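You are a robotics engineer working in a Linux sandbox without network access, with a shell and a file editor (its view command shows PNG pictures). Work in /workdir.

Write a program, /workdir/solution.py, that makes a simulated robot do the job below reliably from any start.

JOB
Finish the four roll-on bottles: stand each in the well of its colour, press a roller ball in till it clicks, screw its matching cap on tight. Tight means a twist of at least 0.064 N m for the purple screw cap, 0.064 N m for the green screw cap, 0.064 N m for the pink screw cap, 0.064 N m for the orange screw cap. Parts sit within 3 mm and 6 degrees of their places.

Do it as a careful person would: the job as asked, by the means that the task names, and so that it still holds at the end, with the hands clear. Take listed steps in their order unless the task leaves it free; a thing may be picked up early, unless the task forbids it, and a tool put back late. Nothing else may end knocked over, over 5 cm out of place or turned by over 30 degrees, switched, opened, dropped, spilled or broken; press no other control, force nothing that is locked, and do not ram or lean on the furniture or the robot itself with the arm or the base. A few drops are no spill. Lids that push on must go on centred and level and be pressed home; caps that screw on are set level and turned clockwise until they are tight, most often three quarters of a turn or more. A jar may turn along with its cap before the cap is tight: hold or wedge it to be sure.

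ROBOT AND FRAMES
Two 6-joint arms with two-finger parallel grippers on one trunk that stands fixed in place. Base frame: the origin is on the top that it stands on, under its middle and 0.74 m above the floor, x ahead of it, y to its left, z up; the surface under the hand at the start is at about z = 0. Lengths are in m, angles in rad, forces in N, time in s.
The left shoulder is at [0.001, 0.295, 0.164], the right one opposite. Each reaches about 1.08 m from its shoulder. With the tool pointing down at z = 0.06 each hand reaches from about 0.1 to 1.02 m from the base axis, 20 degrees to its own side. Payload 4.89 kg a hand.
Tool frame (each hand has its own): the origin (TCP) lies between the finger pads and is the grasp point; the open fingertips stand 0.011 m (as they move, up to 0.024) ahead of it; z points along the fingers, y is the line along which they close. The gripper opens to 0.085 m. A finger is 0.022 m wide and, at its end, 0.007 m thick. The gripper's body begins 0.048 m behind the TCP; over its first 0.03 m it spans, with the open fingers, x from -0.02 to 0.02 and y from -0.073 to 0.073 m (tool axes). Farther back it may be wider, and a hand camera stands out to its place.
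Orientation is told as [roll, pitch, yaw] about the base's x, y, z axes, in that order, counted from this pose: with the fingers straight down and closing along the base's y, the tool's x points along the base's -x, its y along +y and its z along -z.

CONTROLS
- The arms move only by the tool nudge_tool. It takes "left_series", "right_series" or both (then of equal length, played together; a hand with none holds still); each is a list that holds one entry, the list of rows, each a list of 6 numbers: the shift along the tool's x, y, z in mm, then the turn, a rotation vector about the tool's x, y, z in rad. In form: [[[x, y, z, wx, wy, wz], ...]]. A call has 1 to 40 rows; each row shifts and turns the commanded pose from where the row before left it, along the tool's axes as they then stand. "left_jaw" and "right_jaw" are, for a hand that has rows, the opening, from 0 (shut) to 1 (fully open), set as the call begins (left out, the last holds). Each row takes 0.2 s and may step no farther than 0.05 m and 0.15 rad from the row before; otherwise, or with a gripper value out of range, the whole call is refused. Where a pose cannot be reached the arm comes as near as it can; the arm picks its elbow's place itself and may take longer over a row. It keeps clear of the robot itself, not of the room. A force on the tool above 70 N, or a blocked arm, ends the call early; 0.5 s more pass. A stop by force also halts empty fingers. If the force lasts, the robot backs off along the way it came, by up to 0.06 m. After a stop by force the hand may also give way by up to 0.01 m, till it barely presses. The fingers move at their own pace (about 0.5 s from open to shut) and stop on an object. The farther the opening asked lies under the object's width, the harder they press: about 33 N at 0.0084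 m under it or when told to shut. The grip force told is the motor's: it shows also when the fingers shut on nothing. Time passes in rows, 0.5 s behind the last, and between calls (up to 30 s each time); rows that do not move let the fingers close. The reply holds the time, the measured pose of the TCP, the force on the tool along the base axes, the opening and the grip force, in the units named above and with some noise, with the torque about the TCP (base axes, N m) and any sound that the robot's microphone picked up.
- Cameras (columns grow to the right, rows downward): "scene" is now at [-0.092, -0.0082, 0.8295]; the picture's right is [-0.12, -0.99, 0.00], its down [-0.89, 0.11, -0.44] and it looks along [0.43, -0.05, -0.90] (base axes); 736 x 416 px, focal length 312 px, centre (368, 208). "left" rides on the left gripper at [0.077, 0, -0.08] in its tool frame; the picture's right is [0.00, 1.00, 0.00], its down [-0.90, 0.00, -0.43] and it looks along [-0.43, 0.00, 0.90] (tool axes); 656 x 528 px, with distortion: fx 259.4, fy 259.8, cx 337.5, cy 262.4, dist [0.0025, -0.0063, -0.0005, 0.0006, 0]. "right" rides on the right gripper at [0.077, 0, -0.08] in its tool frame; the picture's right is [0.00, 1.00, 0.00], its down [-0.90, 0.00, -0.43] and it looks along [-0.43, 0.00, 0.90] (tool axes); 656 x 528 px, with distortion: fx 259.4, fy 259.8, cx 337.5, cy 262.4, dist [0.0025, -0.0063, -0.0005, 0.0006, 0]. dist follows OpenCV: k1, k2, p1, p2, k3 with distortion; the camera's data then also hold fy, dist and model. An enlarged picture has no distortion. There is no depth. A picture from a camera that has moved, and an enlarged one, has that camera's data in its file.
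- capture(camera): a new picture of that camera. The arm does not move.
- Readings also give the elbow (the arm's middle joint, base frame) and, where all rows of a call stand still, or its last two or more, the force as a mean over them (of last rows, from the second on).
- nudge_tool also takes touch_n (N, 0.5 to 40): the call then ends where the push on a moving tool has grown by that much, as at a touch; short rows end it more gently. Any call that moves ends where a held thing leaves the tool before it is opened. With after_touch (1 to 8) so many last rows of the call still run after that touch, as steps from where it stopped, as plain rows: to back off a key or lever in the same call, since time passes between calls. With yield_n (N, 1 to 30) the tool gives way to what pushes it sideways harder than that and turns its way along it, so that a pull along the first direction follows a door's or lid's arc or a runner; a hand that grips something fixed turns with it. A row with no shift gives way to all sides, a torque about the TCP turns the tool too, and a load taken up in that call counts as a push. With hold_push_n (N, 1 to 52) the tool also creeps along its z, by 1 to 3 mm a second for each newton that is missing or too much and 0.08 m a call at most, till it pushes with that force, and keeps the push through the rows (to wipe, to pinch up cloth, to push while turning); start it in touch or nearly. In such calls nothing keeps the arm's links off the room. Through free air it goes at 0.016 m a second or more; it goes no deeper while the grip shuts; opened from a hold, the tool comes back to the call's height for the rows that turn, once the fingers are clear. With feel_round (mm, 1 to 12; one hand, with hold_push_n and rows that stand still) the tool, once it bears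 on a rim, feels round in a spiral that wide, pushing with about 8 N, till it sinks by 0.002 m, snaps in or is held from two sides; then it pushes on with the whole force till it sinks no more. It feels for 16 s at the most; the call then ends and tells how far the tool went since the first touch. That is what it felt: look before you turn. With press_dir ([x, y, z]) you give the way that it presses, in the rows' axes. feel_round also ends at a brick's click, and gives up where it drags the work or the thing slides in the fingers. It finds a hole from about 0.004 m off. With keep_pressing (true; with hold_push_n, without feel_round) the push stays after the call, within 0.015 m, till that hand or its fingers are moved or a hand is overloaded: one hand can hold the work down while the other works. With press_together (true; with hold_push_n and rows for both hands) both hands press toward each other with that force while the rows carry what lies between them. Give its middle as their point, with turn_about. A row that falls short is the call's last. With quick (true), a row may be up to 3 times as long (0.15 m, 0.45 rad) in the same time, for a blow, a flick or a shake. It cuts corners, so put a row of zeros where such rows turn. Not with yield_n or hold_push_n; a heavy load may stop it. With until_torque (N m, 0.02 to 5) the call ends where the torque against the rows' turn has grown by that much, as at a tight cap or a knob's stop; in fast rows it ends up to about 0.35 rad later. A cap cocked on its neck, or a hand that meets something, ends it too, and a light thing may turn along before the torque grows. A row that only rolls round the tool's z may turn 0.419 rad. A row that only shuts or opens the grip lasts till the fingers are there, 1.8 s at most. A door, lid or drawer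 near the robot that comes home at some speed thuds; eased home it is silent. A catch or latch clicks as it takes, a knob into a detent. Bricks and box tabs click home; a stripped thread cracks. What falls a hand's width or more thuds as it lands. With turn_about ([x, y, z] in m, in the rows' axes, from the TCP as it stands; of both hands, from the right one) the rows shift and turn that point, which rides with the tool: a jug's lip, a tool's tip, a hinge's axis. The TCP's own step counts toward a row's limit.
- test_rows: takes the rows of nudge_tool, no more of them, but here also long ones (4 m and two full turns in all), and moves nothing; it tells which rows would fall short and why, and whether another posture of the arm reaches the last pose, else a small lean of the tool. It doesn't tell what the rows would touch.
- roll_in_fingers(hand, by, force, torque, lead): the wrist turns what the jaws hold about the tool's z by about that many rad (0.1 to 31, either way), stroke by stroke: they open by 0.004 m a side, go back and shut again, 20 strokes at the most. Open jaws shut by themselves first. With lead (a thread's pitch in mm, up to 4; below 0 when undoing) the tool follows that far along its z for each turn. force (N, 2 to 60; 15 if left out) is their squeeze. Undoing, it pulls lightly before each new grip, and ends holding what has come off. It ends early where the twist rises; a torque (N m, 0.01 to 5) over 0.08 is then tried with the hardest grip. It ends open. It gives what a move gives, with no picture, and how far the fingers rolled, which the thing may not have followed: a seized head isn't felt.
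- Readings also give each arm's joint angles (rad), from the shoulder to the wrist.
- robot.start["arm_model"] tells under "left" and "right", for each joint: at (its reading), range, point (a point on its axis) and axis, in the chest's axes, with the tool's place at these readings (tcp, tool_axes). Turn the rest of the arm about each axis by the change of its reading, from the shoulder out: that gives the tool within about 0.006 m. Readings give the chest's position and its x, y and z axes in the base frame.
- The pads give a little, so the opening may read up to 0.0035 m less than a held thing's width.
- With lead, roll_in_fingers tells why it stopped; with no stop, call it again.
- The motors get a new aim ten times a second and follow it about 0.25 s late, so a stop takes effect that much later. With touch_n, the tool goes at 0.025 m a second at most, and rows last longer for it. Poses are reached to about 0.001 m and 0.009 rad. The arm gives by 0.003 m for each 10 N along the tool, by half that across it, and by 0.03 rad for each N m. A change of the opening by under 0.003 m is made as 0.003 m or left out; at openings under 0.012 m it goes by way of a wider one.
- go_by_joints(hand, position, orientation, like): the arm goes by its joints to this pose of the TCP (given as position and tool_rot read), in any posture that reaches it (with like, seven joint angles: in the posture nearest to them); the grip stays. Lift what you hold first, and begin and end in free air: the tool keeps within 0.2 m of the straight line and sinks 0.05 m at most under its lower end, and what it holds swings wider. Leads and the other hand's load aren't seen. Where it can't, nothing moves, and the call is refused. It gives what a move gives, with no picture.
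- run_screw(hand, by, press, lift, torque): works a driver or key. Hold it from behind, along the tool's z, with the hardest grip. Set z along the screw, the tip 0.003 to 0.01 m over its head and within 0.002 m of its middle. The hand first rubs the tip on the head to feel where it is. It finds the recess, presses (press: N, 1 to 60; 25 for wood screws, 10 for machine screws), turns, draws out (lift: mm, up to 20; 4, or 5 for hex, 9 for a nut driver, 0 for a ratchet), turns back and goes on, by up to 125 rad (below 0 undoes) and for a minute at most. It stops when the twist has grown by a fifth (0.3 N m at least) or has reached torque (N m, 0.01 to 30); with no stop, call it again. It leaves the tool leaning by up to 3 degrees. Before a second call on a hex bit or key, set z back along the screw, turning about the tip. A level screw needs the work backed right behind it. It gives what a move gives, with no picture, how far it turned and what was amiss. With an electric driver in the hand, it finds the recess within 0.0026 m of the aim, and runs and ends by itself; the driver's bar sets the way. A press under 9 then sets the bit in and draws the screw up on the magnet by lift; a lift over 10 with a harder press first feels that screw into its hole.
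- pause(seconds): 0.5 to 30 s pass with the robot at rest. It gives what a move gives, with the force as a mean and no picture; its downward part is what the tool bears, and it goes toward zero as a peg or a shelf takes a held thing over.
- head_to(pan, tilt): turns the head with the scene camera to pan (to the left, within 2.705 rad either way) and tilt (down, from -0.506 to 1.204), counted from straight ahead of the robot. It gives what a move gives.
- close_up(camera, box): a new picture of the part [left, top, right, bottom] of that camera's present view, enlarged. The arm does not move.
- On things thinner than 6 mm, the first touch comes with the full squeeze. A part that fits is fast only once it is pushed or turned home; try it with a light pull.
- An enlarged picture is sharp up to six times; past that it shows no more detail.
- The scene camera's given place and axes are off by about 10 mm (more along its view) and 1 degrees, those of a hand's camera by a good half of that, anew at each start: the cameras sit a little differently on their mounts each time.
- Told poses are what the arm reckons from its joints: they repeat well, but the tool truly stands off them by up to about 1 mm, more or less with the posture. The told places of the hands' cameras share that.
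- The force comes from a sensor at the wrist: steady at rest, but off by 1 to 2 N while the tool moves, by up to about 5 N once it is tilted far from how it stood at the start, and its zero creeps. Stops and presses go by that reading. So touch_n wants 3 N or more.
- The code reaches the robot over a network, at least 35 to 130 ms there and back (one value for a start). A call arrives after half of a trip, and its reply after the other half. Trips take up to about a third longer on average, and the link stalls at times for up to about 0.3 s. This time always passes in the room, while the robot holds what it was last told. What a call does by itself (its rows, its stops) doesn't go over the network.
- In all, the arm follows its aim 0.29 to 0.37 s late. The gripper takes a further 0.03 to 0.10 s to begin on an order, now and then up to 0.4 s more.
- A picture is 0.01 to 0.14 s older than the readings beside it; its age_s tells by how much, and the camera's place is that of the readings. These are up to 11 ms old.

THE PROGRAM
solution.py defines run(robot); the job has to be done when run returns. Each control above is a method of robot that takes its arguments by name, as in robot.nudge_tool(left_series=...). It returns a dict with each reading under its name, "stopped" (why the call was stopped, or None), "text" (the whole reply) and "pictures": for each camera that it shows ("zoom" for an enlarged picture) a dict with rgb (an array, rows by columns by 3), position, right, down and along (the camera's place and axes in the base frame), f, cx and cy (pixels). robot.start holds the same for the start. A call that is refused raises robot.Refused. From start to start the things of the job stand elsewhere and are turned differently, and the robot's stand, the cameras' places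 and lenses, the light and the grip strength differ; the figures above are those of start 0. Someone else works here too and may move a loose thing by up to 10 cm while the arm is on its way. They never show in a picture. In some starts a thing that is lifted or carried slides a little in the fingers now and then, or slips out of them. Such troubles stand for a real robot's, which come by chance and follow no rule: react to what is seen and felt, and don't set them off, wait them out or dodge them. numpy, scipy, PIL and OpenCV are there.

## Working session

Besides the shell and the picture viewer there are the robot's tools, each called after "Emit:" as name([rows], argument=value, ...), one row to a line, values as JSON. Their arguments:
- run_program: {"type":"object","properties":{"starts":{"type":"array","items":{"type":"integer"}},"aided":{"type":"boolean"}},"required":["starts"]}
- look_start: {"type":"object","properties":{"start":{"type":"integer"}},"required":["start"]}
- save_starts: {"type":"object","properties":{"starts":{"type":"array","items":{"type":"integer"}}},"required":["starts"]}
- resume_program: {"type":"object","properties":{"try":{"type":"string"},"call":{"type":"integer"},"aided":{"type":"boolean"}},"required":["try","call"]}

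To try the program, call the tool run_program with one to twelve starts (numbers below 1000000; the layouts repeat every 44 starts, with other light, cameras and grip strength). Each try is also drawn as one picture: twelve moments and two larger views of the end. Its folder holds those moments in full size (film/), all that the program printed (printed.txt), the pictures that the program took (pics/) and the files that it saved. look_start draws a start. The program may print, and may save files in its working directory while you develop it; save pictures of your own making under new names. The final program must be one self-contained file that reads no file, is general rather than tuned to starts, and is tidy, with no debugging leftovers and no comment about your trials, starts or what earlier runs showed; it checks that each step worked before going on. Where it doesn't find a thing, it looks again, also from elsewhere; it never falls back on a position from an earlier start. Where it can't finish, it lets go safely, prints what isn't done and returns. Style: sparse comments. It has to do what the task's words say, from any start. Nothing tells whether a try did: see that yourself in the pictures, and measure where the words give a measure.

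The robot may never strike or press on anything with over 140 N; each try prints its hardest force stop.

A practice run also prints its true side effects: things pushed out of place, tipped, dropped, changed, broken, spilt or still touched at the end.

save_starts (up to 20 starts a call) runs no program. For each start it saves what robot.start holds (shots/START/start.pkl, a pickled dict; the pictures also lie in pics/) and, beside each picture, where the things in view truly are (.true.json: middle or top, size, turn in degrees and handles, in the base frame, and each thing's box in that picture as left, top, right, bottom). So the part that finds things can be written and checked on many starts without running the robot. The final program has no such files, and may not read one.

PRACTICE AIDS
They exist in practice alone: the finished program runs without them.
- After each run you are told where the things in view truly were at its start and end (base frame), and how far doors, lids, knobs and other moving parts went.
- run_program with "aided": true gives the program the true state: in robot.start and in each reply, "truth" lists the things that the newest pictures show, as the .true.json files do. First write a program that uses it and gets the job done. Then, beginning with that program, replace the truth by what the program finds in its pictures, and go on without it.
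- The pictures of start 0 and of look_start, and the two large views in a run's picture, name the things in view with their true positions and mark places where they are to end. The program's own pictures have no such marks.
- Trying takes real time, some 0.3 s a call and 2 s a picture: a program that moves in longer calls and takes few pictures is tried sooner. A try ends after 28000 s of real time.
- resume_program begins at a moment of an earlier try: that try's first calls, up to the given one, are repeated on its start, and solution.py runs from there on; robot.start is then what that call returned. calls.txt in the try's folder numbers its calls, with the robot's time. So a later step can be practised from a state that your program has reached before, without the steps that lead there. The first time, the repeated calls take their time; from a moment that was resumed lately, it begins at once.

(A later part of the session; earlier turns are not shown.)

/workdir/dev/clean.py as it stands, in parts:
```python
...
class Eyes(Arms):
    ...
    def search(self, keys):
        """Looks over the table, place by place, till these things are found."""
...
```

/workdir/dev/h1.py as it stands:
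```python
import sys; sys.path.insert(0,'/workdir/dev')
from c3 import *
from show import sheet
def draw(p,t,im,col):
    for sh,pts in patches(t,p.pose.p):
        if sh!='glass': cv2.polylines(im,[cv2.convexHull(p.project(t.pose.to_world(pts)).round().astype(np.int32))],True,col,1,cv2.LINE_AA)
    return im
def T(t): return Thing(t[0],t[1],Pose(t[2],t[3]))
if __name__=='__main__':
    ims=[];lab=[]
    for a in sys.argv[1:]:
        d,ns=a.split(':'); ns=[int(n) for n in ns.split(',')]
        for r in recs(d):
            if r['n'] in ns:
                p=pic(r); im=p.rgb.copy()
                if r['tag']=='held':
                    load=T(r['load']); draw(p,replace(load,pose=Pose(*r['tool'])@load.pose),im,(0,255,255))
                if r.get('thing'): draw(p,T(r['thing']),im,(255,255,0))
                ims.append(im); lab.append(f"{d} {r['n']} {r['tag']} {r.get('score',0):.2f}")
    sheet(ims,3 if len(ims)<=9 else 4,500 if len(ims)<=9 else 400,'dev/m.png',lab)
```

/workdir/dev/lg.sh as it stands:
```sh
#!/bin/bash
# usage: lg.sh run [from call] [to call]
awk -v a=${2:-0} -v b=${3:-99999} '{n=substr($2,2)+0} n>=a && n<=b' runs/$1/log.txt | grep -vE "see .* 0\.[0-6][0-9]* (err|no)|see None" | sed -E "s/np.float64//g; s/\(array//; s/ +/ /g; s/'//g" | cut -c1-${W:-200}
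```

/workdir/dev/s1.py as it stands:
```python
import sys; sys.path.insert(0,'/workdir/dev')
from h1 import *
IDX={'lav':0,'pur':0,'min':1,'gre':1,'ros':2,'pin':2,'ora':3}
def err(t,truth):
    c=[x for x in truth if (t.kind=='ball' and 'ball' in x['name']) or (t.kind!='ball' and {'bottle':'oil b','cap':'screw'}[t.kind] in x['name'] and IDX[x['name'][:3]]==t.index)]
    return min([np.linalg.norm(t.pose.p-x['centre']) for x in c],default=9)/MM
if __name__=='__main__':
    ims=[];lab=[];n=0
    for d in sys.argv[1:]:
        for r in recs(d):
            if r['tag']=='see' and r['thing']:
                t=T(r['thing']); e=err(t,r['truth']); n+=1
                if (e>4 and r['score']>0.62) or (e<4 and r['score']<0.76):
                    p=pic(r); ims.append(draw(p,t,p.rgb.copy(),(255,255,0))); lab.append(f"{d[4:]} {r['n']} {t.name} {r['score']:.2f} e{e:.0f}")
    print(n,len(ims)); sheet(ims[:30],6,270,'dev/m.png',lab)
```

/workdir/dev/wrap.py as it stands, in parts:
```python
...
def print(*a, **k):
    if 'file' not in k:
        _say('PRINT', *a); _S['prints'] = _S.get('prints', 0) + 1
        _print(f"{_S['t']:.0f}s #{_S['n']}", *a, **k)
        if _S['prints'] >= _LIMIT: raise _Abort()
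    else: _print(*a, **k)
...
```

Emit:
run_program(starts=[1,4,5,6,7,8,9,10], aided=true)

```text
start 1: the program ran to its end; ended at 711 s after 494 calls; force stops 0; side effects: none; picture: runs/022_start1/film.png
truly, at the start (base frame, m): lavender oil bottle middle [0.228, 0.389, 0.013], turned 161.0 degrees; mint oil bottle middle [0.377, -0.019, 0.048], turned 79.0 degrees; rose oil bottle middle [0.382, 0.389, 0.013], turned 180.0 degrees; orange oil bottle middle [0.125, 0.192, 0.013], turned 33.0 degrees; roller ball middle [0.369, -0.188, 0.031], turned -94.0 degrees; purple screw cap middle [0.176, -0.218, 0.024], turned 48.0 degrees; roller ball middle [0.366, -0.233, 0.031], turned -94.0 degrees; green screw cap middle [0.367, -0.426, 0.012], turned 78.0 degrees; roller ball middle [0.363, -0.278, 0.031], turned -94.0 degrees; pink screw cap middle [0.284, -0.198, 0.024], turned 16.0 degrees; roller ball middle [0.359, -0.322, 0.031], turned -94.0 degrees; orange screw cap middle [0.415, -0.11, 0.024], turned 36.0 degrees; roll-on bottle leaflet middle [0.576, -0.065, 0.133], turned -90.0 degrees; capping block middle [0.291, -0.014, 0.03], turned -94.0 degrees; grey work board middle [0.311, -0.016, 0.014], turned -94.0 degrees
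truly, at the end (base frame, m): lavender oil bottle middle [0.297, 0.069, 0.06], turned 83.0 degrees; mint oil bottle middle [0.293, 0.014, 0.06], turned 83.0 degrees; rose oil bottle middle [0.289, -0.042, 0.06], turned 83.0 degrees; orange oil bottle middle [0.285, -0.098, 0.06], turned -7.0 degrees; purple screw cap middle [0.297, 0.069, 0.098], turned 48.0 degrees; green screw cap middle [0.293, 0.014, 0.098], turned 113.0 degrees; pink screw cap middle [0.289, -0.042, 0.098], turned -13.0 degrees; roller ball middle [0.285, -0.098, 0.098], turned -69.0 degrees; orange screw cap middle [0.285, -0.098, 0.098], turned -32.0 degrees; capping block middle [0.291, -0.014, 0.03], turned -94.0 degrees; grey work board middle [0.311, -0.016, 0.014], turned -94.0 degrees; roll-on bottle leaflet middle [0.576, -0.065, 0.133], turned -90.0 degrees
t 710.6 calls 494 real 1441

start 4: the program ran to its end; ended at 603 s after 451 calls; force stops 0; side effects: none; picture: runs/022_start4/film.png
truly, at the start (base frame, m): lavender oil bottle middle [0.377, 0.094, 0.048], turned -35.0 degrees; mint oil bottle middle [0.172, 0.21, 0.048], turned -1.0 degrees; rose oil bottle middle [0.377, 0.146, 0.048], turned -142.0 degrees; orange oil bottle middle [0.428, 0.241, 0.048], turned -52.0 degrees; roller ball middle [0.328, -0.149, 0.031], turned -97.0 degrees; purple screw cap middle [0.143, -0.222, 0.024], turned -106.0 degrees; roller ball middle [0.323, -0.193, 0.031], turned -97.0 degrees; green screw cap middle [0.168, 0.13, 0.024], turned 40.0 degrees; roller ball middle [0.317, -0.238, 0.031], turned -97.0 degrees; pink screw cap middle [0.278, -0.23, 0.024], turned 76.0 degrees; roll-on bottle leaflet middle [0.55, -0.027, 0.133], turned -95.0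 degrees; capping block middle [0.259, 0.029, 0.03], turned -97.0 degrees; grey work board middle [0.279, 0.026, 0.014], turned -97.0 degrees
truly, at the end (base frame, m): lavender oil bottle middle [0.27, 0.112, 0.06], turned -10.0 degrees; mint oil bottle middle [0.263, 0.056, 0.06], turned -100.0 degrees; rose oil bottle middle [0.256, 0.001, 0.06], turned 170.0 degrees; orange oil bottle middle [0.249, -0.055, 0.06], turned -97.0 degrees; roller ball middle [0.27, 0.112, 0.098], turned -47.0 degrees; purple screw cap middle [0.27, 0.112, 0.098], turned 75.0 degrees; roller ball middle [0.263, 0.056, 0.098], turned -47.0 degrees; green screw cap middle [0.263, 0.056, 0.098], turned -77.0 degrees; roller ball middle [0.256, 0.001, 0.098], turned -83.0 degrees; pink screw cap middle [0.256, 0.001, 0.098], turned -2.0 degrees; roller ball middle [0.249, -0.055, 0.098], turned -101.0 degrees; orange screw cap middle [0.217, -0.208, 0.024], turned 30.0 degrees; capping block middle [0.26, 0.029, 0.03], turned -97.0 degrees; grey work board middle [0.279, 0.026, 0.014], turned -97.0 degrees; roll-on bottle leaflet middle [0.55, -0.027, 0.133], turned -95.0 degrees
446s #342 pink cap: it is no longer where it was
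531s #399 orange cap: the fingers did not close round it
571s #427 orange cap: it is no longer where it was
591s #441 orange cap: it is no longer where it was
602s #451 orange cap: it is no longer where it was
aborted
t 602.0 calls 451 real 1241

start 5: the program ran to its end; ended at 689 s after 479 calls; force stops 0; side effects: none; picture: runs/022_start5/film.png
truly, at the start (base frame, m): lavender oil bottle middle [0.256, 0.243, 0.048], turned 76.0 degrees; mint oil bottle middle [0.151, 0.311, 0.048], turned 163.0 degrees; rose oil bottle middle [0.331, 0.009, 0.048], turned -76.0 degrees; orange oil bottle middle [0.381, -0.021, 0.048], turned -72.0 degrees; roller ball middle [0.378, -0.17, 0.031], turned -79.0 degrees; purple screw cap middle [0.17, -0.085, 0.024], turned -163.0 degrees; roller ball middle [0.386, -0.214, 0.031], turned -79.0 degrees; green screw cap middle [0.309, -0.363, 0.024], turned 45.0 degrees; roller ball middle [0.395, -0.259, 0.031], turned -79.0 degrees; pink screw cap middle [0.115, 0.026, 0.012], turned -149.0 degrees; roller ball middle [0.403, -0.303, 0.031], turned -79.0 degrees; orange screw cap middle [0.183, -0.201, 0.024], turned -73.0 degrees; roll-on bottle leaflet middle [0.531, 0.067, 0.133], turned -78.0 degrees
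truly, at the end (base frame, m): lavender oil bottle middle [0.242, 0.06, 0.06], turned 8.0 degrees; mint oil bottle middle [0.253, 0.005, 0.06], turned -172.0 degrees; rose oil bottle middle [0.263, -0.05, 0.06], turned -82.0 degrees; orange oil bottle middle [0.274, -0.105, 0.06], turned -82.0 degrees; roller ball middle [0.242, 0.06, 0.098], turned -71.0 degrees; purple screw cap middle [0.242, 0.06, 0.098], turned -16.0 degrees; roller ball middle [0.253, 0.005, 0.098], turned -71.0 degrees; green screw cap middle [0.253, 0.005, 0.098], turned 31.0 degrees; pink screw cap middle [0.263, -0.05, 0.098], turned 152.0 degrees; roller ball middle [0.274, -0.105, 0.098], turned -77.0 degrees; orange screw cap middle [0.274, -0.105, 0.098], turned 13.0 degrees; capping block middle [0.258, -0.022, 0.03], turned -79.0 degrees; grey work board middle [0.278, -0.019, 0.014], turned -79.0 degrees; roll-on bottle leaflet middle [0.531, 0.067, 0.133], turned -78.0 degrees
431s #329 pink cap: the fingers did not close round it
541s #402 orange cap: no way to it was found
t 689.5 calls 479 real 1516

start 6: the program ran to its end; ended at 665 s after 590 calls; force stops 1, the hardest at 89 N; side effects: none; picture: runs/022_start6/film.png
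truly, at the start (base frame, m): lavender oil bottle middle [0.175, -0.069, 0.048], turned -1.0 degrees; mint oil bottle middle [0.341, 0.132, 0.048], turned -165.0 degrees; rose oil bottle middle [0.362, 0.206, 0.048], turned 26.0 degrees; orange oil bottle middle [0.418, 0.343, 0.013], turned 80.0 degrees; roller ball middle [0.354, -0.23, 0.031], turned -99.0 degrees; purple screw cap middle [0.216, -0.237, 0.024], turned 130.0 degrees; roller ball middle [0.348, -0.274, 0.031], turned -99.0 degrees; green screw cap middle [0.421, 0.071, 0.024], turned -55.0 degrees; roller ball middle [0.341, -0.319, 0.031], turned -99.0 degrees; pink screw cap middle [0.21, 0.015, 0.024], turned -112.0 degrees; roller ball middle [0.334, -0.363, 0.031], turned -99.0 degrees; orange screw cap middle [0.423, -0.373, 0.016], turned 12.0 degrees; roll-on bottle leaflet middle [0.599, 0.004, 0.133], turned -97.0 degrees; grey work board middle [0.31, -0.054, 0.014], turned -99.0 degrees; capping block middle [0.29, -0.051, 0.03], turned -99.0 degrees
truly, at the end (base frame, m): lavender oil bottle middle [0.302, 0.032, 0.06], turned -11.0 degrees; mint oil bottle middle [0.416, 0.101, 0.048], turned 178.0 degrees; rose oil bottle middle [0.285, -0.079, 0.06], turned -8.0 degrees; orange oil bottle middle [0.277, -0.134, 0.06], turned -8.0 degrees; purple screw cap middle [0.302, 0.032, 0.098], turned 47.0 degrees; green screw cap middle [0.416, 0.101, 0.092], turned 106.0 degrees; roller ball middle [0.285, -0.079, 0.098], turned -46.0 degrees; pink screw cap middle [0.21, 0.015, 0.024], turned -112.0 degrees; roller ball middle [0.277, -0.134, 0.098], turned -47.0 degrees; orange screw cap middle [0.423, -0.373, 0.016], turned 12.0 degrees
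51s #61 purple bottle: stopped in row 5 (right hand): the held thing left the tool; the commanded pose is now the measured one
439s #357 green cap: it is no longer where it was
512s #414 green cap: it did not go into its seat
531s #442 green cap: it is no longer where it was
665s #590 green cap: it was not found
aborted
t 664.7 calls 590 real 1414

start 7: the program ran to its end; ended at 589 s after 487 calls; force stops 0; side effects: none; picture: runs/022_start7/film.png
truly, at the start (base frame, m): lavender oil bottle middle [0.237, 0.338, 0.048], turned 90.0 degrees; mint oil bottle middle [0.214, 0.199, 0.048], turned 61.0 degrees; rose oil bottle middle [0.421, 0.332, 0.048], turned 79.0 degrees; orange oil bottle middle [0.456, 0.114, 0.048], turned -114.0 degrees; roller ball middle [0.417, -0.169, 0.031], turned -89.0 degrees; purple screw cap middle [0.452, -0.109, 0.024], turned 153.0 degrees; roller ball middle [0.418, -0.214, 0.031], turned -89.0 degrees; green screw cap middle [0.344, -0.342, 0.024], turned -2.0 degrees; roller ball middle [0.419, -0.259, 0.031], turned -89.0 degrees; pink screw cap middle [0.247, 0.079, 0.024], turned 136.0 degrees; roller ball middle [0.419, -0.304, 0.031], turned -89.0 degrees; orange screw cap middle [0.468, -0.169, 0.024], turned -148.0 degrees; roll-on bottle leaflet middle [0.596, 0.038, 0.133], turned -89.0 degrees; capping block middle [0.324, -0.003, 0.03], turned -89.0 degrees; grey work board middle [0.344, -0.002, 0.014], turned -89.0 degrees
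truly, at the end (base frame, m): lavender oil bottle middle [0.323, 0.081, 0.06], turned 88.0 degrees; mint oil bottle middle [0.324, 0.025, 0.06], turned -2.0 degrees; rose oil bottle middle [0.325, -0.031, 0.06], turned -2.0 degrees; orange oil bottle middle [0.325, -0.087, 0.06], turned -179.0 degrees; purple screw cap middle [0.323, 0.081, 0.098], turned 25.0 degrees; green screw cap middle [0.324, 0.025, 0.098], turned 81.0 degrees; pink screw cap middle [0.325, -0.031, 0.098], turned 170.0 degrees; roller ball middle [0.325, -0.087, 0.098], turned -59.0 degrees; orange screw cap middle [0.312, -0.213, 0.028], turned -46.0 degrees; capping block middle [0.324, -0.003, 0.03], turned -89.0 degrees; grey work board middle [0.344, -0.003, 0.014], turned -89.0 degrees; roll-on bottle leaflet middle [0.596, 0.038, 0.133], turned -89.0 degrees
562s #441 orange cap: it is no longer where it was
568s #451 orange cap: it is no longer where it was
575s #464 orange cap: it is no longer where it was
581s #474 orange cap: it is no longer where it was
589s #487 orange cap: it is no longer where it was
aborted
t 588.7 calls 487 real 1250

start 8: the program ran to its end; ended at 506 s after 418 calls; force stops 0; side effects: none; picture: runs/022_start8/film.png
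truly, at the start (base frame, m): lavender oil bottle middle [0.274, 0.125, 0.048], turned -113.0 degrees; mint oil bottle middle [0.314, 0.196, 0.048], turned -150.0 degrees; rose oil bottle middle [0.266, 0.213, 0.048], turned 89.0 degrees; orange oil bottle middle [0.131, 0.007, 0.048], turned -178.0 degrees; roller ball middle [0.349, -0.154, 0.031], turned -76.0 degrees; purple screw cap middle [0.053, -0.078, 0.012], turned 50.0 degrees; roller ball middle [0.361, -0.198, 0.031], turned -76.0 degrees; green screw cap middle [0.439, -0.252, 0.024], turned 94.0 degrees; roller ball middle [0.372, -0.242, 0.031], turned -76.0 degrees; pink screw cap middle [0.144, -0.113, 0.024], turned 98.0 degrees; roller ball middle [0.383, -0.285, 0.031], turned -76.0 degrees; orange screw cap middle [0.286, 0.022, 0.024], turned -78.0 degrees; roll-on bottle leaflet middle [0.52, -0.022, 0.133], turned -77.0 degrees
truly, at the end (base frame, m): lavender oil bottle middle [0.2, 0.067, 0.06], turned -168.0 degrees; mint oil bottle middle [0.214, 0.013, 0.06], turned -168.0 degrees; rose oil bottle middle [0.228, -0.042, 0.06], turned 102.0 degrees; orange oil bottle middle [0.241, -0.095, 0.06], turned -165.0 degrees; roller ball middle [0.2, 0.067, 0.098], turned -65.0 degrees; purple screw cap middle [0.2, 0.067, 0.098], turned 8.0 degrees; roller ball middle [0.214, 0.013, 0.098], turned -64.0 degrees; green screw cap middle [0.214, 0.013, 0.098], turned -4.0 degrees; roller ball middle [0.228, -0.042, 0.098], turned -64.0 degrees; pink screw cap middle [0.228, -0.042, 0.098], turned 80.0 degrees; roller ball middle [0.241, -0.095, 0.098], turned -61.0 degrees; orange screw cap middle [0.286, 0.022, 0.024], turned -78.0 degrees; capping block middle [0.221, -0.015, 0.03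], turned -76.0 degrees; grey work board middle [0.24, -0.01, 0.014], turned -76.0 degrees; roll-on bottle leaflet middle [0.52, -0.022, 0.133], turned -77.0 degrees
478s #374 orange cap: it is no longer where it was
486s #387 orange cap: it is no longer where it was
495s #400 orange cap: it is no longer where it was
500s #409 orange cap: it is no longer where it was
505s #418 orange cap: it is no longer where it was
aborted
t 504.9 calls 418 real 1139

start 9: the program ran to its end; ended at 304 s after 299 calls; force stops 0; side effects: none; picture: runs/022_start9/film.png
truly, at the start (base frame, m): lavender oil bottle middle [0.421, 0.15, 0.048], turned 27.0 degrees; mint oil bottle middle [0.44, 0.014, 0.048], turned 49.0 degrees; rose oil bottle middle [0.46, 0.326, 0.048], turned -75.0 degrees; orange oil bottle middle [0.472, 0.23, 0.048], turned 31.0 degrees; roller ball middle [0.414, -0.154, 0.031], turned -94.0 degrees; purple screw cap middle [0.423, -0.117, 0.024], turned 172.0 degrees; roller ball middle [0.41, -0.199, 0.031], turned -94.0 degrees; green screw cap middle [0.469, -0.392, 0.012], turned 111.0 degrees; roller ball middle [0.407, -0.244, 0.031], turned -94.0 degrees; pink screw cap middle [0.235, -0.083, 0.024], turned 123.0 degrees; roller ball middle [0.403, -0.289, 0.031], turned -94.0 degrees; orange screw cap middle [0.227, -0.319, 0.024], turned -56.0 degrees; roll-on bottle leaflet middle [0.624, 0.091, 0.133], turned -98.0 degrees; capping block middle [0.337, 0.02, 0.03], turned -94.0 degrees; grey work board middle [0.357, 0.018, 0.014], turned -94.0 degrees
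truly, at the end (base frame, m): lavender oil bottle middle [0.343, 0.103, 0.06], turned -5.0 degrees; mint oil bottle middle [0.338, 0.047, 0.06], turned 86.0 degrees; rose oil bottle middle [0.334, -0.008, 0.06], turned -94.0 degrees; orange oil bottle middle [0.33, -0.064, 0.06], turned -4.0 degrees; purple screw cap middle [0.306, -0.188, 0.028], turned 137.0 degrees; green screw cap middle [0.469, -0.392, 0.012], turned 111.0 degrees; roller ball middle [0.334, -0.008, 0.098], turned -39.0 degrees; pink screw cap middle [0.233, -0.085, 0.024], turned -157.0 degrees; roller ball middle [0.33, -0.064, 0.098], turned -42.0 degrees; orange screw cap middle [0.23, -0.319, 0.024], turned -1.0 degrees; capping block middle [0.337, 0.02, 0.03], turned -94.0 degrees; grey work board middle [0.357, 0.018, 0.014], turned -94.0 degrees; roll-on bottle leaflet middle [0.624, 0.091, 0.133], turned -98.0 degrees
276s #247 purple cap: it is no longer where it was
282s #260 purple cap: it is no longer where it was
289s #273 purple cap: it is no longer where it was
296s #286 purple cap: it is no longer where it was
302s #299 purple cap: it is no longer where it was
aborted
t 302.4 calls 299 real 629

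start 10: the program ran to its end; ended at 697 s after 476 calls; force stops 0; side effects: none; picture: runs/022_start10/film.png
truly, at the start (base frame, m): lavender oil bottle middle [0.392, -0.177, 0.048], turned 146.0 degrees; mint oil bottle middle [0.257, 0.081, 0.048], turned -72.0 degrees; rose oil bottle middle [0.395, 0.203, 0.048], turned 90.0 degrees; orange oil bottle middle [0.286, 0.268, 0.048], turned 140.0 degrees; roller ball middle [0.41, -0.217, 0.031], turned -80.0 degrees; purple screw cap middle [0.194, -0.132, 0.024], turned -60.0 degrees; roller ball middle [0.418, -0.261, 0.031], turned -80.0 degrees; green screw cap middle [0.247, -0.34, 0.024], turned 15.0 degrees; roller ball middle [0.425, -0.305, 0.031], turned -80.0 degrees; pink screw cap middle [0.439, -0.095, 0.024], turned 49.0 degrees; roller ball middle [0.433, -0.35, 0.031], turned -80.0 degrees; orange screw cap middle [0.482, -0.284, 0.024], turned 178.0 degrees; roll-on bottle leaflet middle [0.559, 0.037, 0.133], turned -80.0 degrees; capping block middle [0.293, -0.067, 0.03], turned -80.0 degrees; grey work board middle [0.313, -0.064, 0.014], turned -80.0 degrees
truly, at the end (base frame, m): lavender oil bottle middle [0.279, 0.016, 0.06], turned -173.0 degrees; mint oil bottle middle [0.288, -0.039, 0.06], turned -83.0 degrees; rose oil bottle middle [0.298, -0.094, 0.06], turned 97.0 degrees; orange oil bottle middle [0.307, -0.15, 0.06], turned 97.0 degrees; roller ball middle [0.279, 0.016, 0.098], turned -64.0 degrees; purple screw cap middle [0.279, 0.016, 0.098], turned 45.0 degrees; roller ball middle [0.288, -0.039, 0.098], turned -71.0 degrees; green screw cap middle [0.288, -0.039, 0.098], turned 118.0 degrees; roller ball middle [0.298, -0.094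, 0.098], turned -74.0 degrees; pink screw cap middle [0.298, -0.094, 0.098], turned 62.0 degrees; roller ball middle [0.307, -0.15, 0.098], turned -73.0 degrees; orange screw cap middle [0.307, -0.15, 0.098], turned -110.0 degrees; capping block middle [0.293, -0.067, 0.03], turned -80.0 degrees; grey work board middle [0.313, -0.064, 0.014], turned -80.0 degrees; roll-on bottle leaflet middle [0.559, 0.037, 0.133], turned -80.0 degrees
238s #208 purple cap: no way to it was found
630s #427 orange cap: it is no longer where it was
632s #433 orange cap: it is no longer where it was
t 697.0 calls 476 real 1528
```

```bash
cd /workdir; cat > dev/pr.sh <<'E'
#!/bin/bash
# context round each PRINT
for r in "$@"; do echo "== $r"; grep -vE "view |empty_hands" runs/$r/log.txt | sed -E "s/np.float64//g; s/ +/ /g; s/'//g" | grep -B${B:-4} PRINT | cut -c1-${W:-130}; done
E
chmod +x dev/pr.sh; B=5 dev/pr.sh 022_start4 022_start5 022_start10 | grep -vE "see .* 0\.[0-4][0-9]* (err|no)"; B=3 dev/pr.sh 022_start7 022_start8 022_start9 | grep -v "^--" | awk '/==/{n=0} n++<7'
```

```text
== 022_start4
 443.9 #335 see (pink cap, lying) 0.91 err [ 0.1 -0.7 -0. ] tilt 90
 443.9 #335 plan pink cap lying shift right cost 1.5 down -1.0 cpu 0.2
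 445.8 #342 see (pink cap, lying) 0.78 err [ 0.2 -0.4 -0. ] tilt 90
 445.8 #342 PRINT pink cap: it is no longer where it was
--
 521.4 #390 bring_home (cap, 3)
 521.4 #390 plan orange cap inverted tip right cost 2.1 down -0.71 cpu 0.2
 524.6 #394 see (orange cap, upright) 0.81 err [ 0.6 0.1 -0.5] tilt 180
 524.6 #394 plan orange cap inverted tip right cost 0.2 down -0.71 cpu 0.1
 529.1 #397 r 11 {touch_n: 7} [ 98.7 -263.9 35. ] F [-0.3, -1.8, 1.4] Tz -0.15 w 0.0396 [stopped in row 11 (right hand): the force
 531.2 #399 PRINT orange cap: the fingers did not close round it
--
 559.7 #417 plan orange cap lying shift right cost 2.0 down -0.91 cpu 0.2
 564.2 #421 see (orange cap, lying) 0.89 err [ 0.2 0.4 -0. ] tilt 90
 564.2 #421 plan orange cap lying tip right cost 2.3 down -0.87 cpu 0.1
 571.1 #425 see (orange cap, lying) 0.71 err [ 0.8 -0.4 0. ] tilt 90
 571.1 #427 see (orange cap, lying) 0.7 err [ 0.8 -0.9 -0. ] tilt 90
 571.1 #427 PRINT orange cap: it is no longer where it was
--
 576.7 #432 see (orange cap, lying) 0.78 err [-0.1 0. 0. ] tilt 90
 581.6 #435 see (orange cap, lying) 0.75 err [ 0.4 -0.5 -0. ] tilt 90
 581.6 #435 plan orange cap lying tip right cost 2.3 down -0.87 cpu 0.1
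 590.8 #439 see (orange cap, lying) 0.69 err [ 1.2 -0.6 -0. ] tilt 90
 590.8 #441 see (orange cap, lying) 0.71 err [ 1.3 -0.6 0. ] tilt 90
 590.8 #441 PRINT orange cap: it is no longer where it was
 590.8 #441 search [(cap, 3)]
 597.0 #445 see (orange cap, lying) 0.76 err [ 0.2 -0.2 0. ] tilt 90
 602.0 #449 see (orange cap, lying) 0.71 err [ 0.8 -0.3 -0. ] tilt 90
 602.0 #451 see (orange cap, lying) 0.71 err [ 0.4 -0.6 0. ] tilt 90
 602.0 #451 PRINT orange cap: it is no longer where it was
== 022_start5
 421.1 #319 plan pink cap lying shift left cost 4.6 down -0.91 cpu 0.2
 423.5 #324 see (pink cap, lying) 0.93 err [-0. -0.1 0. ] tilt 90
 423.5 #324 plan pink cap lying shift left cost 1.9 down -0.91 cpu 0.2
 428.5 #327 l 11 {touch_n: 7} [120.2 27.6 35.9] F [-1.4, 0.1, 1.4] Tz 0.1 w 0.0476 [stopped in row 11 (left hand): the force on th
 430.8 #329 PRINT pink cap: the fingers did not close round it
--
 540.7 #402 NO ROUTE left [ 138.1 -218. 83.6] 1.1
 540.7 #402 NO ROUTE left [ 138.1 -218. 83.6] 1.0
 540.7 #402 plan orange cap lying tip left cost 5.3 down -0.71 cpu 0.1
 540.7 #402 NO ROUTE left [ 129.8 -220.7 79.2] 1.3
 540.7 #402 NO ROUTE left [ 129.8 -220.7 79.2] 1.3
 540.7 #402 PRINT orange cap: no way to it was found
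== 022_start10
 238.5 #208 NO ROUTE left [ 152.9 -156.6 83.6] 1.2
 238.5 #208 NO ROUTE left [ 152.9 -156.6 83.6] 1.2
 238.5 #208 plan purple cap lying tip left cost 5.4 down -0.71 cpu 0.1
 238.5 #208 NO ROUTE left [ 145.5 -161.1 79.2] 1.3
 238.5 #208 NO ROUTE left [ 145.5 -161.1 79.2] 1.5
 238.5 #208 PRINT purple cap: no way to it was found
--
 610.9 #413 put_down right tip
 620.5 #417 r 15 {touch_n: 4} [373.2 114.3 38.3] F [-0.7, 0.0, 0.9] Tz 0.0 w 0.0235 [stopped in row 14 (right hand): the force on 
 623.3 #419 plan orange cap upright seat right cost 0.4 down -1.0 cpu 0.1
 629.8 #425 see (orange cap, upright) 0.72 err [-0.7 -0.5 -0.5] tilt 0
 629.8 #427 see (orange cap, upright) 0.74 err [-0.7 -0.5 -0.5] tilt 0
 629.8 #427 PRINT orange cap: it is no longer where it was
 629.8 #427 plan orange cap upright seat right cost -1.4 down -1.0 cpu 0.1
 632.3 #431 see (orange cap, upright) 0.71 err [-0.5 -0.8 -0.5] tilt 0
 632.3 #433 see (orange cap, upright) 0.72 err [-0.4 -0.8 -0.5] tilt 0
 632.3 #433 PRINT orange cap: it is no longer where it was
== 022_start7
 558.2 #435 plan orange cap upright seat right cost 0.4 down -1.0 cpu 0.1
 562.2 #439 see (orange cap, upright) 0.47 err [-1.9 0.5 -0.5] tilt 0
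 562.2 #441 see (orange cap, upright) 0.53 err [-2. -0.3 -0.5] tilt 0
 562.2 #441 PRINT orange cap: it is no longer where it was
 565.0 #445 plan orange cap upright seat right cost 0.4 down -1.0 cpu 0.0
 567.5 #449 see (orange cap, upright) 0.57 err [-1.3 -0.5 -0.5] tilt 0
== 022_start8
 476.0 #369 bring_home (cap, 3)
 477.7 #372 see (orange cap, upright) 0.56 err [-0.9 0.3 3.5] tilt 90
 477.7 #374 see (orange cap, upright) 0.56 err [-0.9 0.3 3.5] tilt 90
 477.7 #374 PRINT orange cap: it is no longer where it was
 483.4 #382 see (orange cap, lying) 0.84 err [0.7 0.9 0. ] tilt 90
 486.4 #385 see (orange cap, lying) 0.71 err [-0.2 0.4 -0. ] tilt 90
== 022_start9
 275.6 #244 see (purple cap, upright) 0.68 err [-0.4 -0.3 -0.5] tilt 0
 275.6 #246 see (purple cap, upright) 0.67 err [-0.5 -0.4 -0.5] tilt 0
 275.6 #247 see (purple cap, lying) 0.18 err [-74.2 80.8 -4. ] tilt 0
 275.6 #247 PRINT purple cap: it is no longer where it was
 282.2 #257 see (purple cap, upright) 0.69 err [-0.3 -0.3 -0.5] tilt 0
 282.2 #259 see (purple cap, upright) 0.68 err [-0.3 -0.3 -0.5] tilt 0
```

```bash
cd /workdir; python3 dev/s1.py 022_start4 022_start5 022_start7 022_start8 022_start9 022_start10 022_start1
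```

```text
309 50
```

View /workdir/dev/m.png

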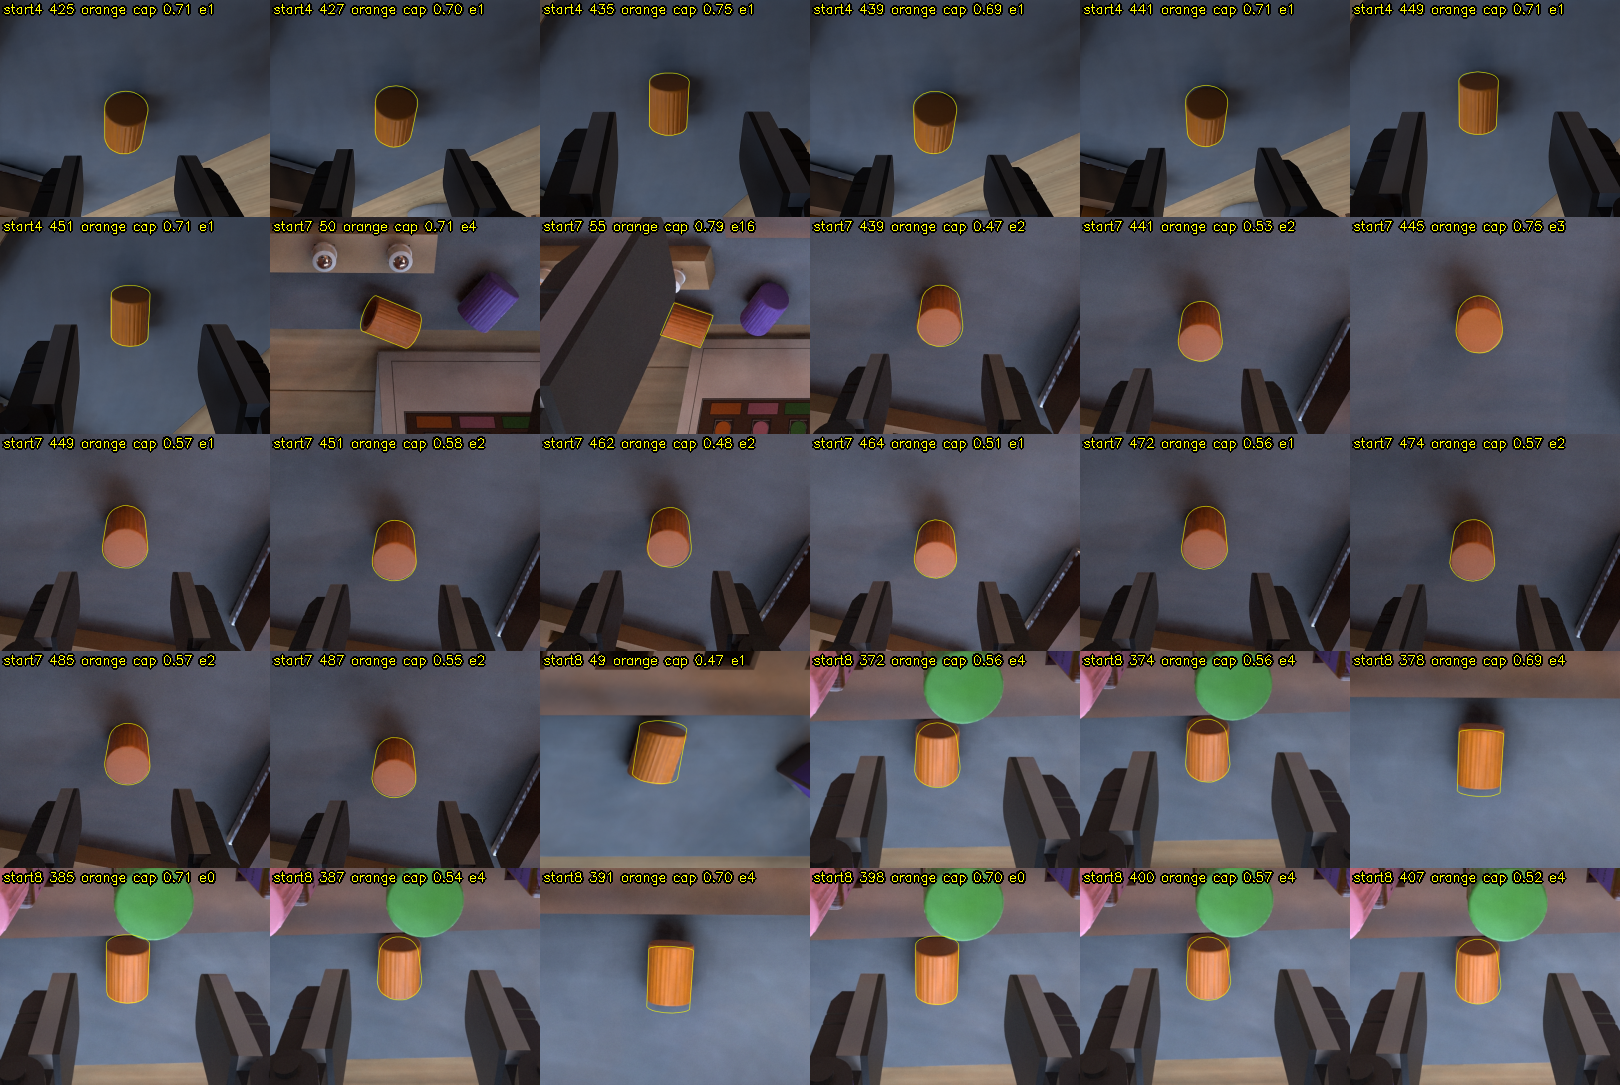

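```bash
cd /workdir; W=190 dev/lg.sh 022_start6 50 82 | grep -v view; echo ...; W=190 dev/lg.sh 022_start6 345 445 | grep -v view; grep -h held runs/022_start*/log.txt | sed -E 's/.*held//; s/ +/ /g' | awk '{print}' | python3 -c "
import sys,re
for l in sys.stdin:
    m=re.search(r'prior err \[(.*?)\] tilt (\d+)',l)
    if not m: continue
    e=[float(x) for x in m.group(1).split()]; s=[float(x) for x in re.search(r'shift \[(.*?)\]',l).group(1).split()]
    if max(map(abs,e))>1.6 or int(m.group(2))>2 or abs(s[2])>1.3: print(l.strip()[:150])
"; grep -c held runs/022_start*/log.txt | tr '\n' ' '
```

```text
 39.1 #51 see (orange cap, upright) 0.9 err [-2.6 0.4 -0.5] tilt 180
 39.1 #51 bring_home (bottle, 0)
 39.1 #51 plan purple bottle upright seat right cost 0.6 down -1.0 cpu 0.0
 43.0 #56 see (purple bottle, upright) 0.84 err [ 1.3 -0. -0.5] tilt 0
 43.0 #56 plan purple bottle upright seat right cost -1.3 down -1.0 cpu 0.0
 48.1 #59 r 11 {touch_n: 7} [176. -68.8 69.7] F [-0.2, -0.3, 0.2] Tz -0.01 w 0.0408 []
 50.7 #61 r 5 {} [175.6 -68.9 129. ] F [0.2, 0.2, -0.2] Tz -0.01 w 0.0 [stopped in row 5 (right hand): the held thing left the tool; the commanded pose is now the]
 50.7 #61 PRINT purple bottle: stopped in row 5 (right hand): the held thing left the tool; the commanded pose is now the measured one
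 50.7 #61 empty_hands
 52.0 #62 search [(bottle, 0)]
 53.6 #66 see (purple bottle, lying) 0.97 err [-1.5 -0. -0.5] tilt 90
 53.6 #68 plan purple bottle lying shift right cost 0.9 down -0.97 cpu 0.1
 56.8 #73 see (purple bottle, lying) 0.96 err [ 0.3 -0.4 -0.5] tilt 90
 56.8 #73 plan purple bottle lying shift right cost -1.0 down -0.97 cpu 0.1
 61.8 #76 r 11 {touch_n: 7} [112.3 -77.4 29.3] F [-0.3, 0.2, -0.4] Tz 0.04 w 0.0408 []
 64.4 #78 put_down right shift
...
 433.6 #346 bring_home (cap, 1)
 436.0 #351 see (green cap, lying) 0.95 err [ 0.4 0.2 -0. ] tilt 90
 436.0 #351 plan green cap lying tip left cost 1.3 down -0.79 cpu 0.1
 438.6 #357 PRINT green cap: it is no longer where it was
 438.6 #357 empty_hands
 438.6 #357 search [(cap, 1)]
 442.2 #361 see (green cap, lying) 0.82 err [-0.6 -0.4 0. ] tilt 89
 446.2 #366 see (green cap, lying) 0.88 err [-0.8 -1.4 -0. ] tilt 89
 446.2 #366 plan green cap lying shift left cost 3.3 down -1.0 cpu 0.1
 450.2 #370 see (green cap, lying) 0.95 err [-0.3 -1.1 0. ] tilt 89
 450.2 #370 plan green cap lying shift left cost 1.4 down -1.0 cpu 0.2
 455.1 #373 l 12 {touch_n: 7} [501.1 181.8 36.7] F [-0.7, -1.2, 0.5] Tz 0.01 w 0.0468 []
 458.4 #375 put_down left shift
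 464.4 #379 l 15 {touch_n: 4} [434.7 200.8 48.7] F [-0.3, -0.3, 0.8] Tz 0.01 w 0.0308 [stopped in row 13 (left hand): the force on the tool changed by as much as was asked; the ]
 469.2 #382 plan green cap lying tip left cost 1.2 down -0.7 cpu 0.1
 473.3 #387 see (green cap, lying) 0.94 err [ 0.2 0.1 -0. ] tilt 90
 473.3 #387 plan green cap lying tip left cost -0.6 down -0.71 cpu 0.1
 478.2 #390 l 11 {touch_n: 7} [434.2 218.8 40.1] F [-0.8, -1.4, -0.6] Tz 0.08 w 0.04 []
 480.8 #392 put_down left tip
 490.8 #396 l 15 {touch_n: 4} [420.4 192.1 45.5] F [2.1, 0.9, 0.6] Tz 0.08 w 0.0236 [stopped in row 13 (left hand): the force on the tool changed by as much as was asked; the ]
 493.4 #398 plan green cap upright seat left cost 0.3 down -1.0 cpu 0.1
 496.8 #402 see (green cap, upright) 0.93 err [-0.9 -0. -0.5] tilt 0
 496.8 #402 plan green cap upright seat left cost -1.4 down -1.0 cpu 0.0
 501.2 #405 l 11 {touch_n: 7} [434.5 200. 46.4] F [-0.3, -0.3, 0.2] Tz 0.0 w 0.0384 []
 503.8 #407 screw_cap left
 506.2 #410 held green cap shift [-0. 0. 11.] deg 0.0 share 0.5 prior err [-2. 1.4 14.7] tilt 0 fit err [-2. 1.4 3.7] tilt 0
 506.2 #411 seated green bottle [-0.3 -0.1 0. ] 0.2 0.95 err [-0.3 -0.5 -0.5] tilt 0
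 510.2 #413 l 22 {touch_n: 4} [294.4 -23.4 137.5] F [-1.3, -0.4, 0.9] Tz 0.01 w 0.0236 [stopped in row 10 (left hand): the force on the tool changed by as much as was asked; the ]
 511.7 #414 PRINT green cap: it did not go into its seat
 511.7 #414 empty_hands
 511.7 #414 put_down left shift
 514.0 #416 put_down left shift
 516.3 #419 l 3 {} [423. 110.5 99.7] F [-0.9, -1.2, 2.3] Tz 0.01 w 0.0232 [stops so far: 1, the hardest at 89 N, stopped in row 3 (left hand): the force on the tool passed its limit at 89 N 
 517.3 #420 l 40 {touch_n: 4} [422.9 110.3 99.6] F [-0.4, -0.9, 1.0] Tz 0.01 w 0.0232 [stops so far: 1, the hardest at 89 N, stopped in row 2 (left hand): the force on the tool changed by as
 518.4 #421 l 1 {left_jaw: 0.44705882352941173} [422.9 110.3 99.6] F [-0.3, -0.6, 0.0] Tz 0.01 w 0.0384 [stops so far: 1, the hardest at 89 N]
 519.9 #422 l 4 {} [422.4 110.5 154.5] F [-0.4, -0.5, -0.6] Tz -0.01 w 0.0384 [stops so far: 1, the hardest at 89 N]
 521.2 #424 l 3 {} [322.1 53.5 190.4] F [-0.8, -0.4, -0.5] Tz 0.0 w 0.0384 [stops so far: 1, the hardest at 89 N]
 523.6 #427 l 8 {} [346.4 -63.2 203. ] F [0.0, 0.0, 0.1] Tz 0.0 w 0.0384 [stops so far: 1, the hardest at 89 N]
 526.0 #430 l 8 {} [ 291.1 -148. 195.9] F [-0.4, -0.4, -0.2] Tz 0.01 w 0.0384 [stops so far: 1, the hardest at 89 N]
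 528.5 #433 l 8 {} [344.3 -63.8 203.9] F [-0.8, -0.6, 0.0] Tz -0.01 w 0.0384 [stops so far: 1, the hardest at 89 N]
 528.5 #434 calibrate 4 [290. -51.4 0. ] -98.68 [0.9 2.4 0.6] [ 0.5 -0.3 0.1] 0.91
 528.5 #434 plan green cap upright seat left cost 0.6 down -1.0 cpu 0.0
 531.4 #436 l 8 {left_jaw: 0.47058823529411764} [423.3 111.1 154.4] F [-0.8, -0.5, -0.1] Tz 0.02 w 0.0384 [stops so far: 1, the hardest at 89 N]
 531.4 #442 PRINT green cap: it is no longer where it was
 531.4 #442 empty_hands
 531.4 #442 search [(cap, 1)]
 534.9 #444 l 4 {} [423.6 110.6 291.6] F [-1.1, -0.5, -0.4] Tz 0.0 w 0.0384 [stops so far: 1, the hardest at 89 N]
roller ball shift [-0. -0. 3.3] deg 0.0 share 0.04 prior err [ 0.3 -0.5 0.4] tilt 0 fit err [ 0.3 -0.5 -2.9] tilt 0
roller ball shift [-0. -0. 3.9] deg 0.0 share 0.05 prior err [0.3 0.2 0.3] tilt 0 fit err [ 0.3 0.2 -3.6] tilt 0
roller ball shift [-0. -0. 3.9] deg 0.0 share 0.14 prior err [-0.1 -0.3 0.2] tilt 1 fit err [-0.1 -0.3 -3.7] tilt 1
roller ball shift [ 0. -0. 2.1] deg 0.0 share 0.18 prior err [-0.4 -0.5 -0.5] tilt 0 fit err [-0.4 -0.5 -2.6] tilt 0
roller ball shift [0. 0. 1.5] deg 0.0 share 0.05 prior err [ 0.5 -0.7 0.3] tilt 0 fit err [ 0.5 -0.7 -1.2] tilt 0
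roller ball shift [ 0. -0. 3.9] deg 0.0 share 0.09 prior err [ 0.1 -0.3 0.6] tilt 0 fit err [ 0.1 -0.3 -3.3] tilt 0
purple bottle shift [ 0. -0. -1.6] deg 0.0 share 0.95 prior err [ 1.6 -0.1 -0.9] tilt 1 fit err [ 1.6 -0.1 0.7] tilt 1
green bottle shift [ 0. -0. -1.1] deg 0.0 share 0.98 prior err [ 2. -0.5 -0.7] tilt 0 fit err [ 2. -0.5 0.4] tilt 0
orange bottle shift [0. 0. 2.] deg 0.0 share 0.45 prior err [-0.1 -0.3 2.4] tilt 0 fit err [-0.1 -0.3 0.4] tilt 0
purple cap shift [ 0. 0. -1.9] deg 0.0 share 0.48 prior err [ 0.1 0.1 -0.6] tilt 0 fit err [0.1 0.1 1.3] tilt 0
green cap shift [-0. 0. 11.] deg 0.0 share 0.5 prior err [-2. 1.4 14.7] tilt 0 fit err [-2. 1.4 3.7] tilt 0
roller ball shift [0. 0. 4.2] deg 0.0 share 0.07 prior err [-0.3 1.1 -0.1] tilt 0 fit err [-0.3 1.1 -4.3] tilt 0
roller ball shift [-0. -0. -5.] deg 0.0 share 0.07 prior err [-0.1 1.1 -0.6] tilt 0 fit err [-0.1 1.1 4.4] tilt 0
green bottle shift [0. 0. 1.6] deg 0.0 share 1.0 prior err [-0.7 0.2 1.5] tilt 0 fit err [-0.7 0.2 -0.1] tilt 0
runs/022_start1/log.txt:12 runs/022_start10/log.txt:12 runs/022_start4/log.txt:11 runs/022_start5/log.txt:12 runs/022_start6/log.txt:12 runs/022_start7/log.txt:11 runs/022_start8/log.txt:11 runs/022_start9/log.txt:8 
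```

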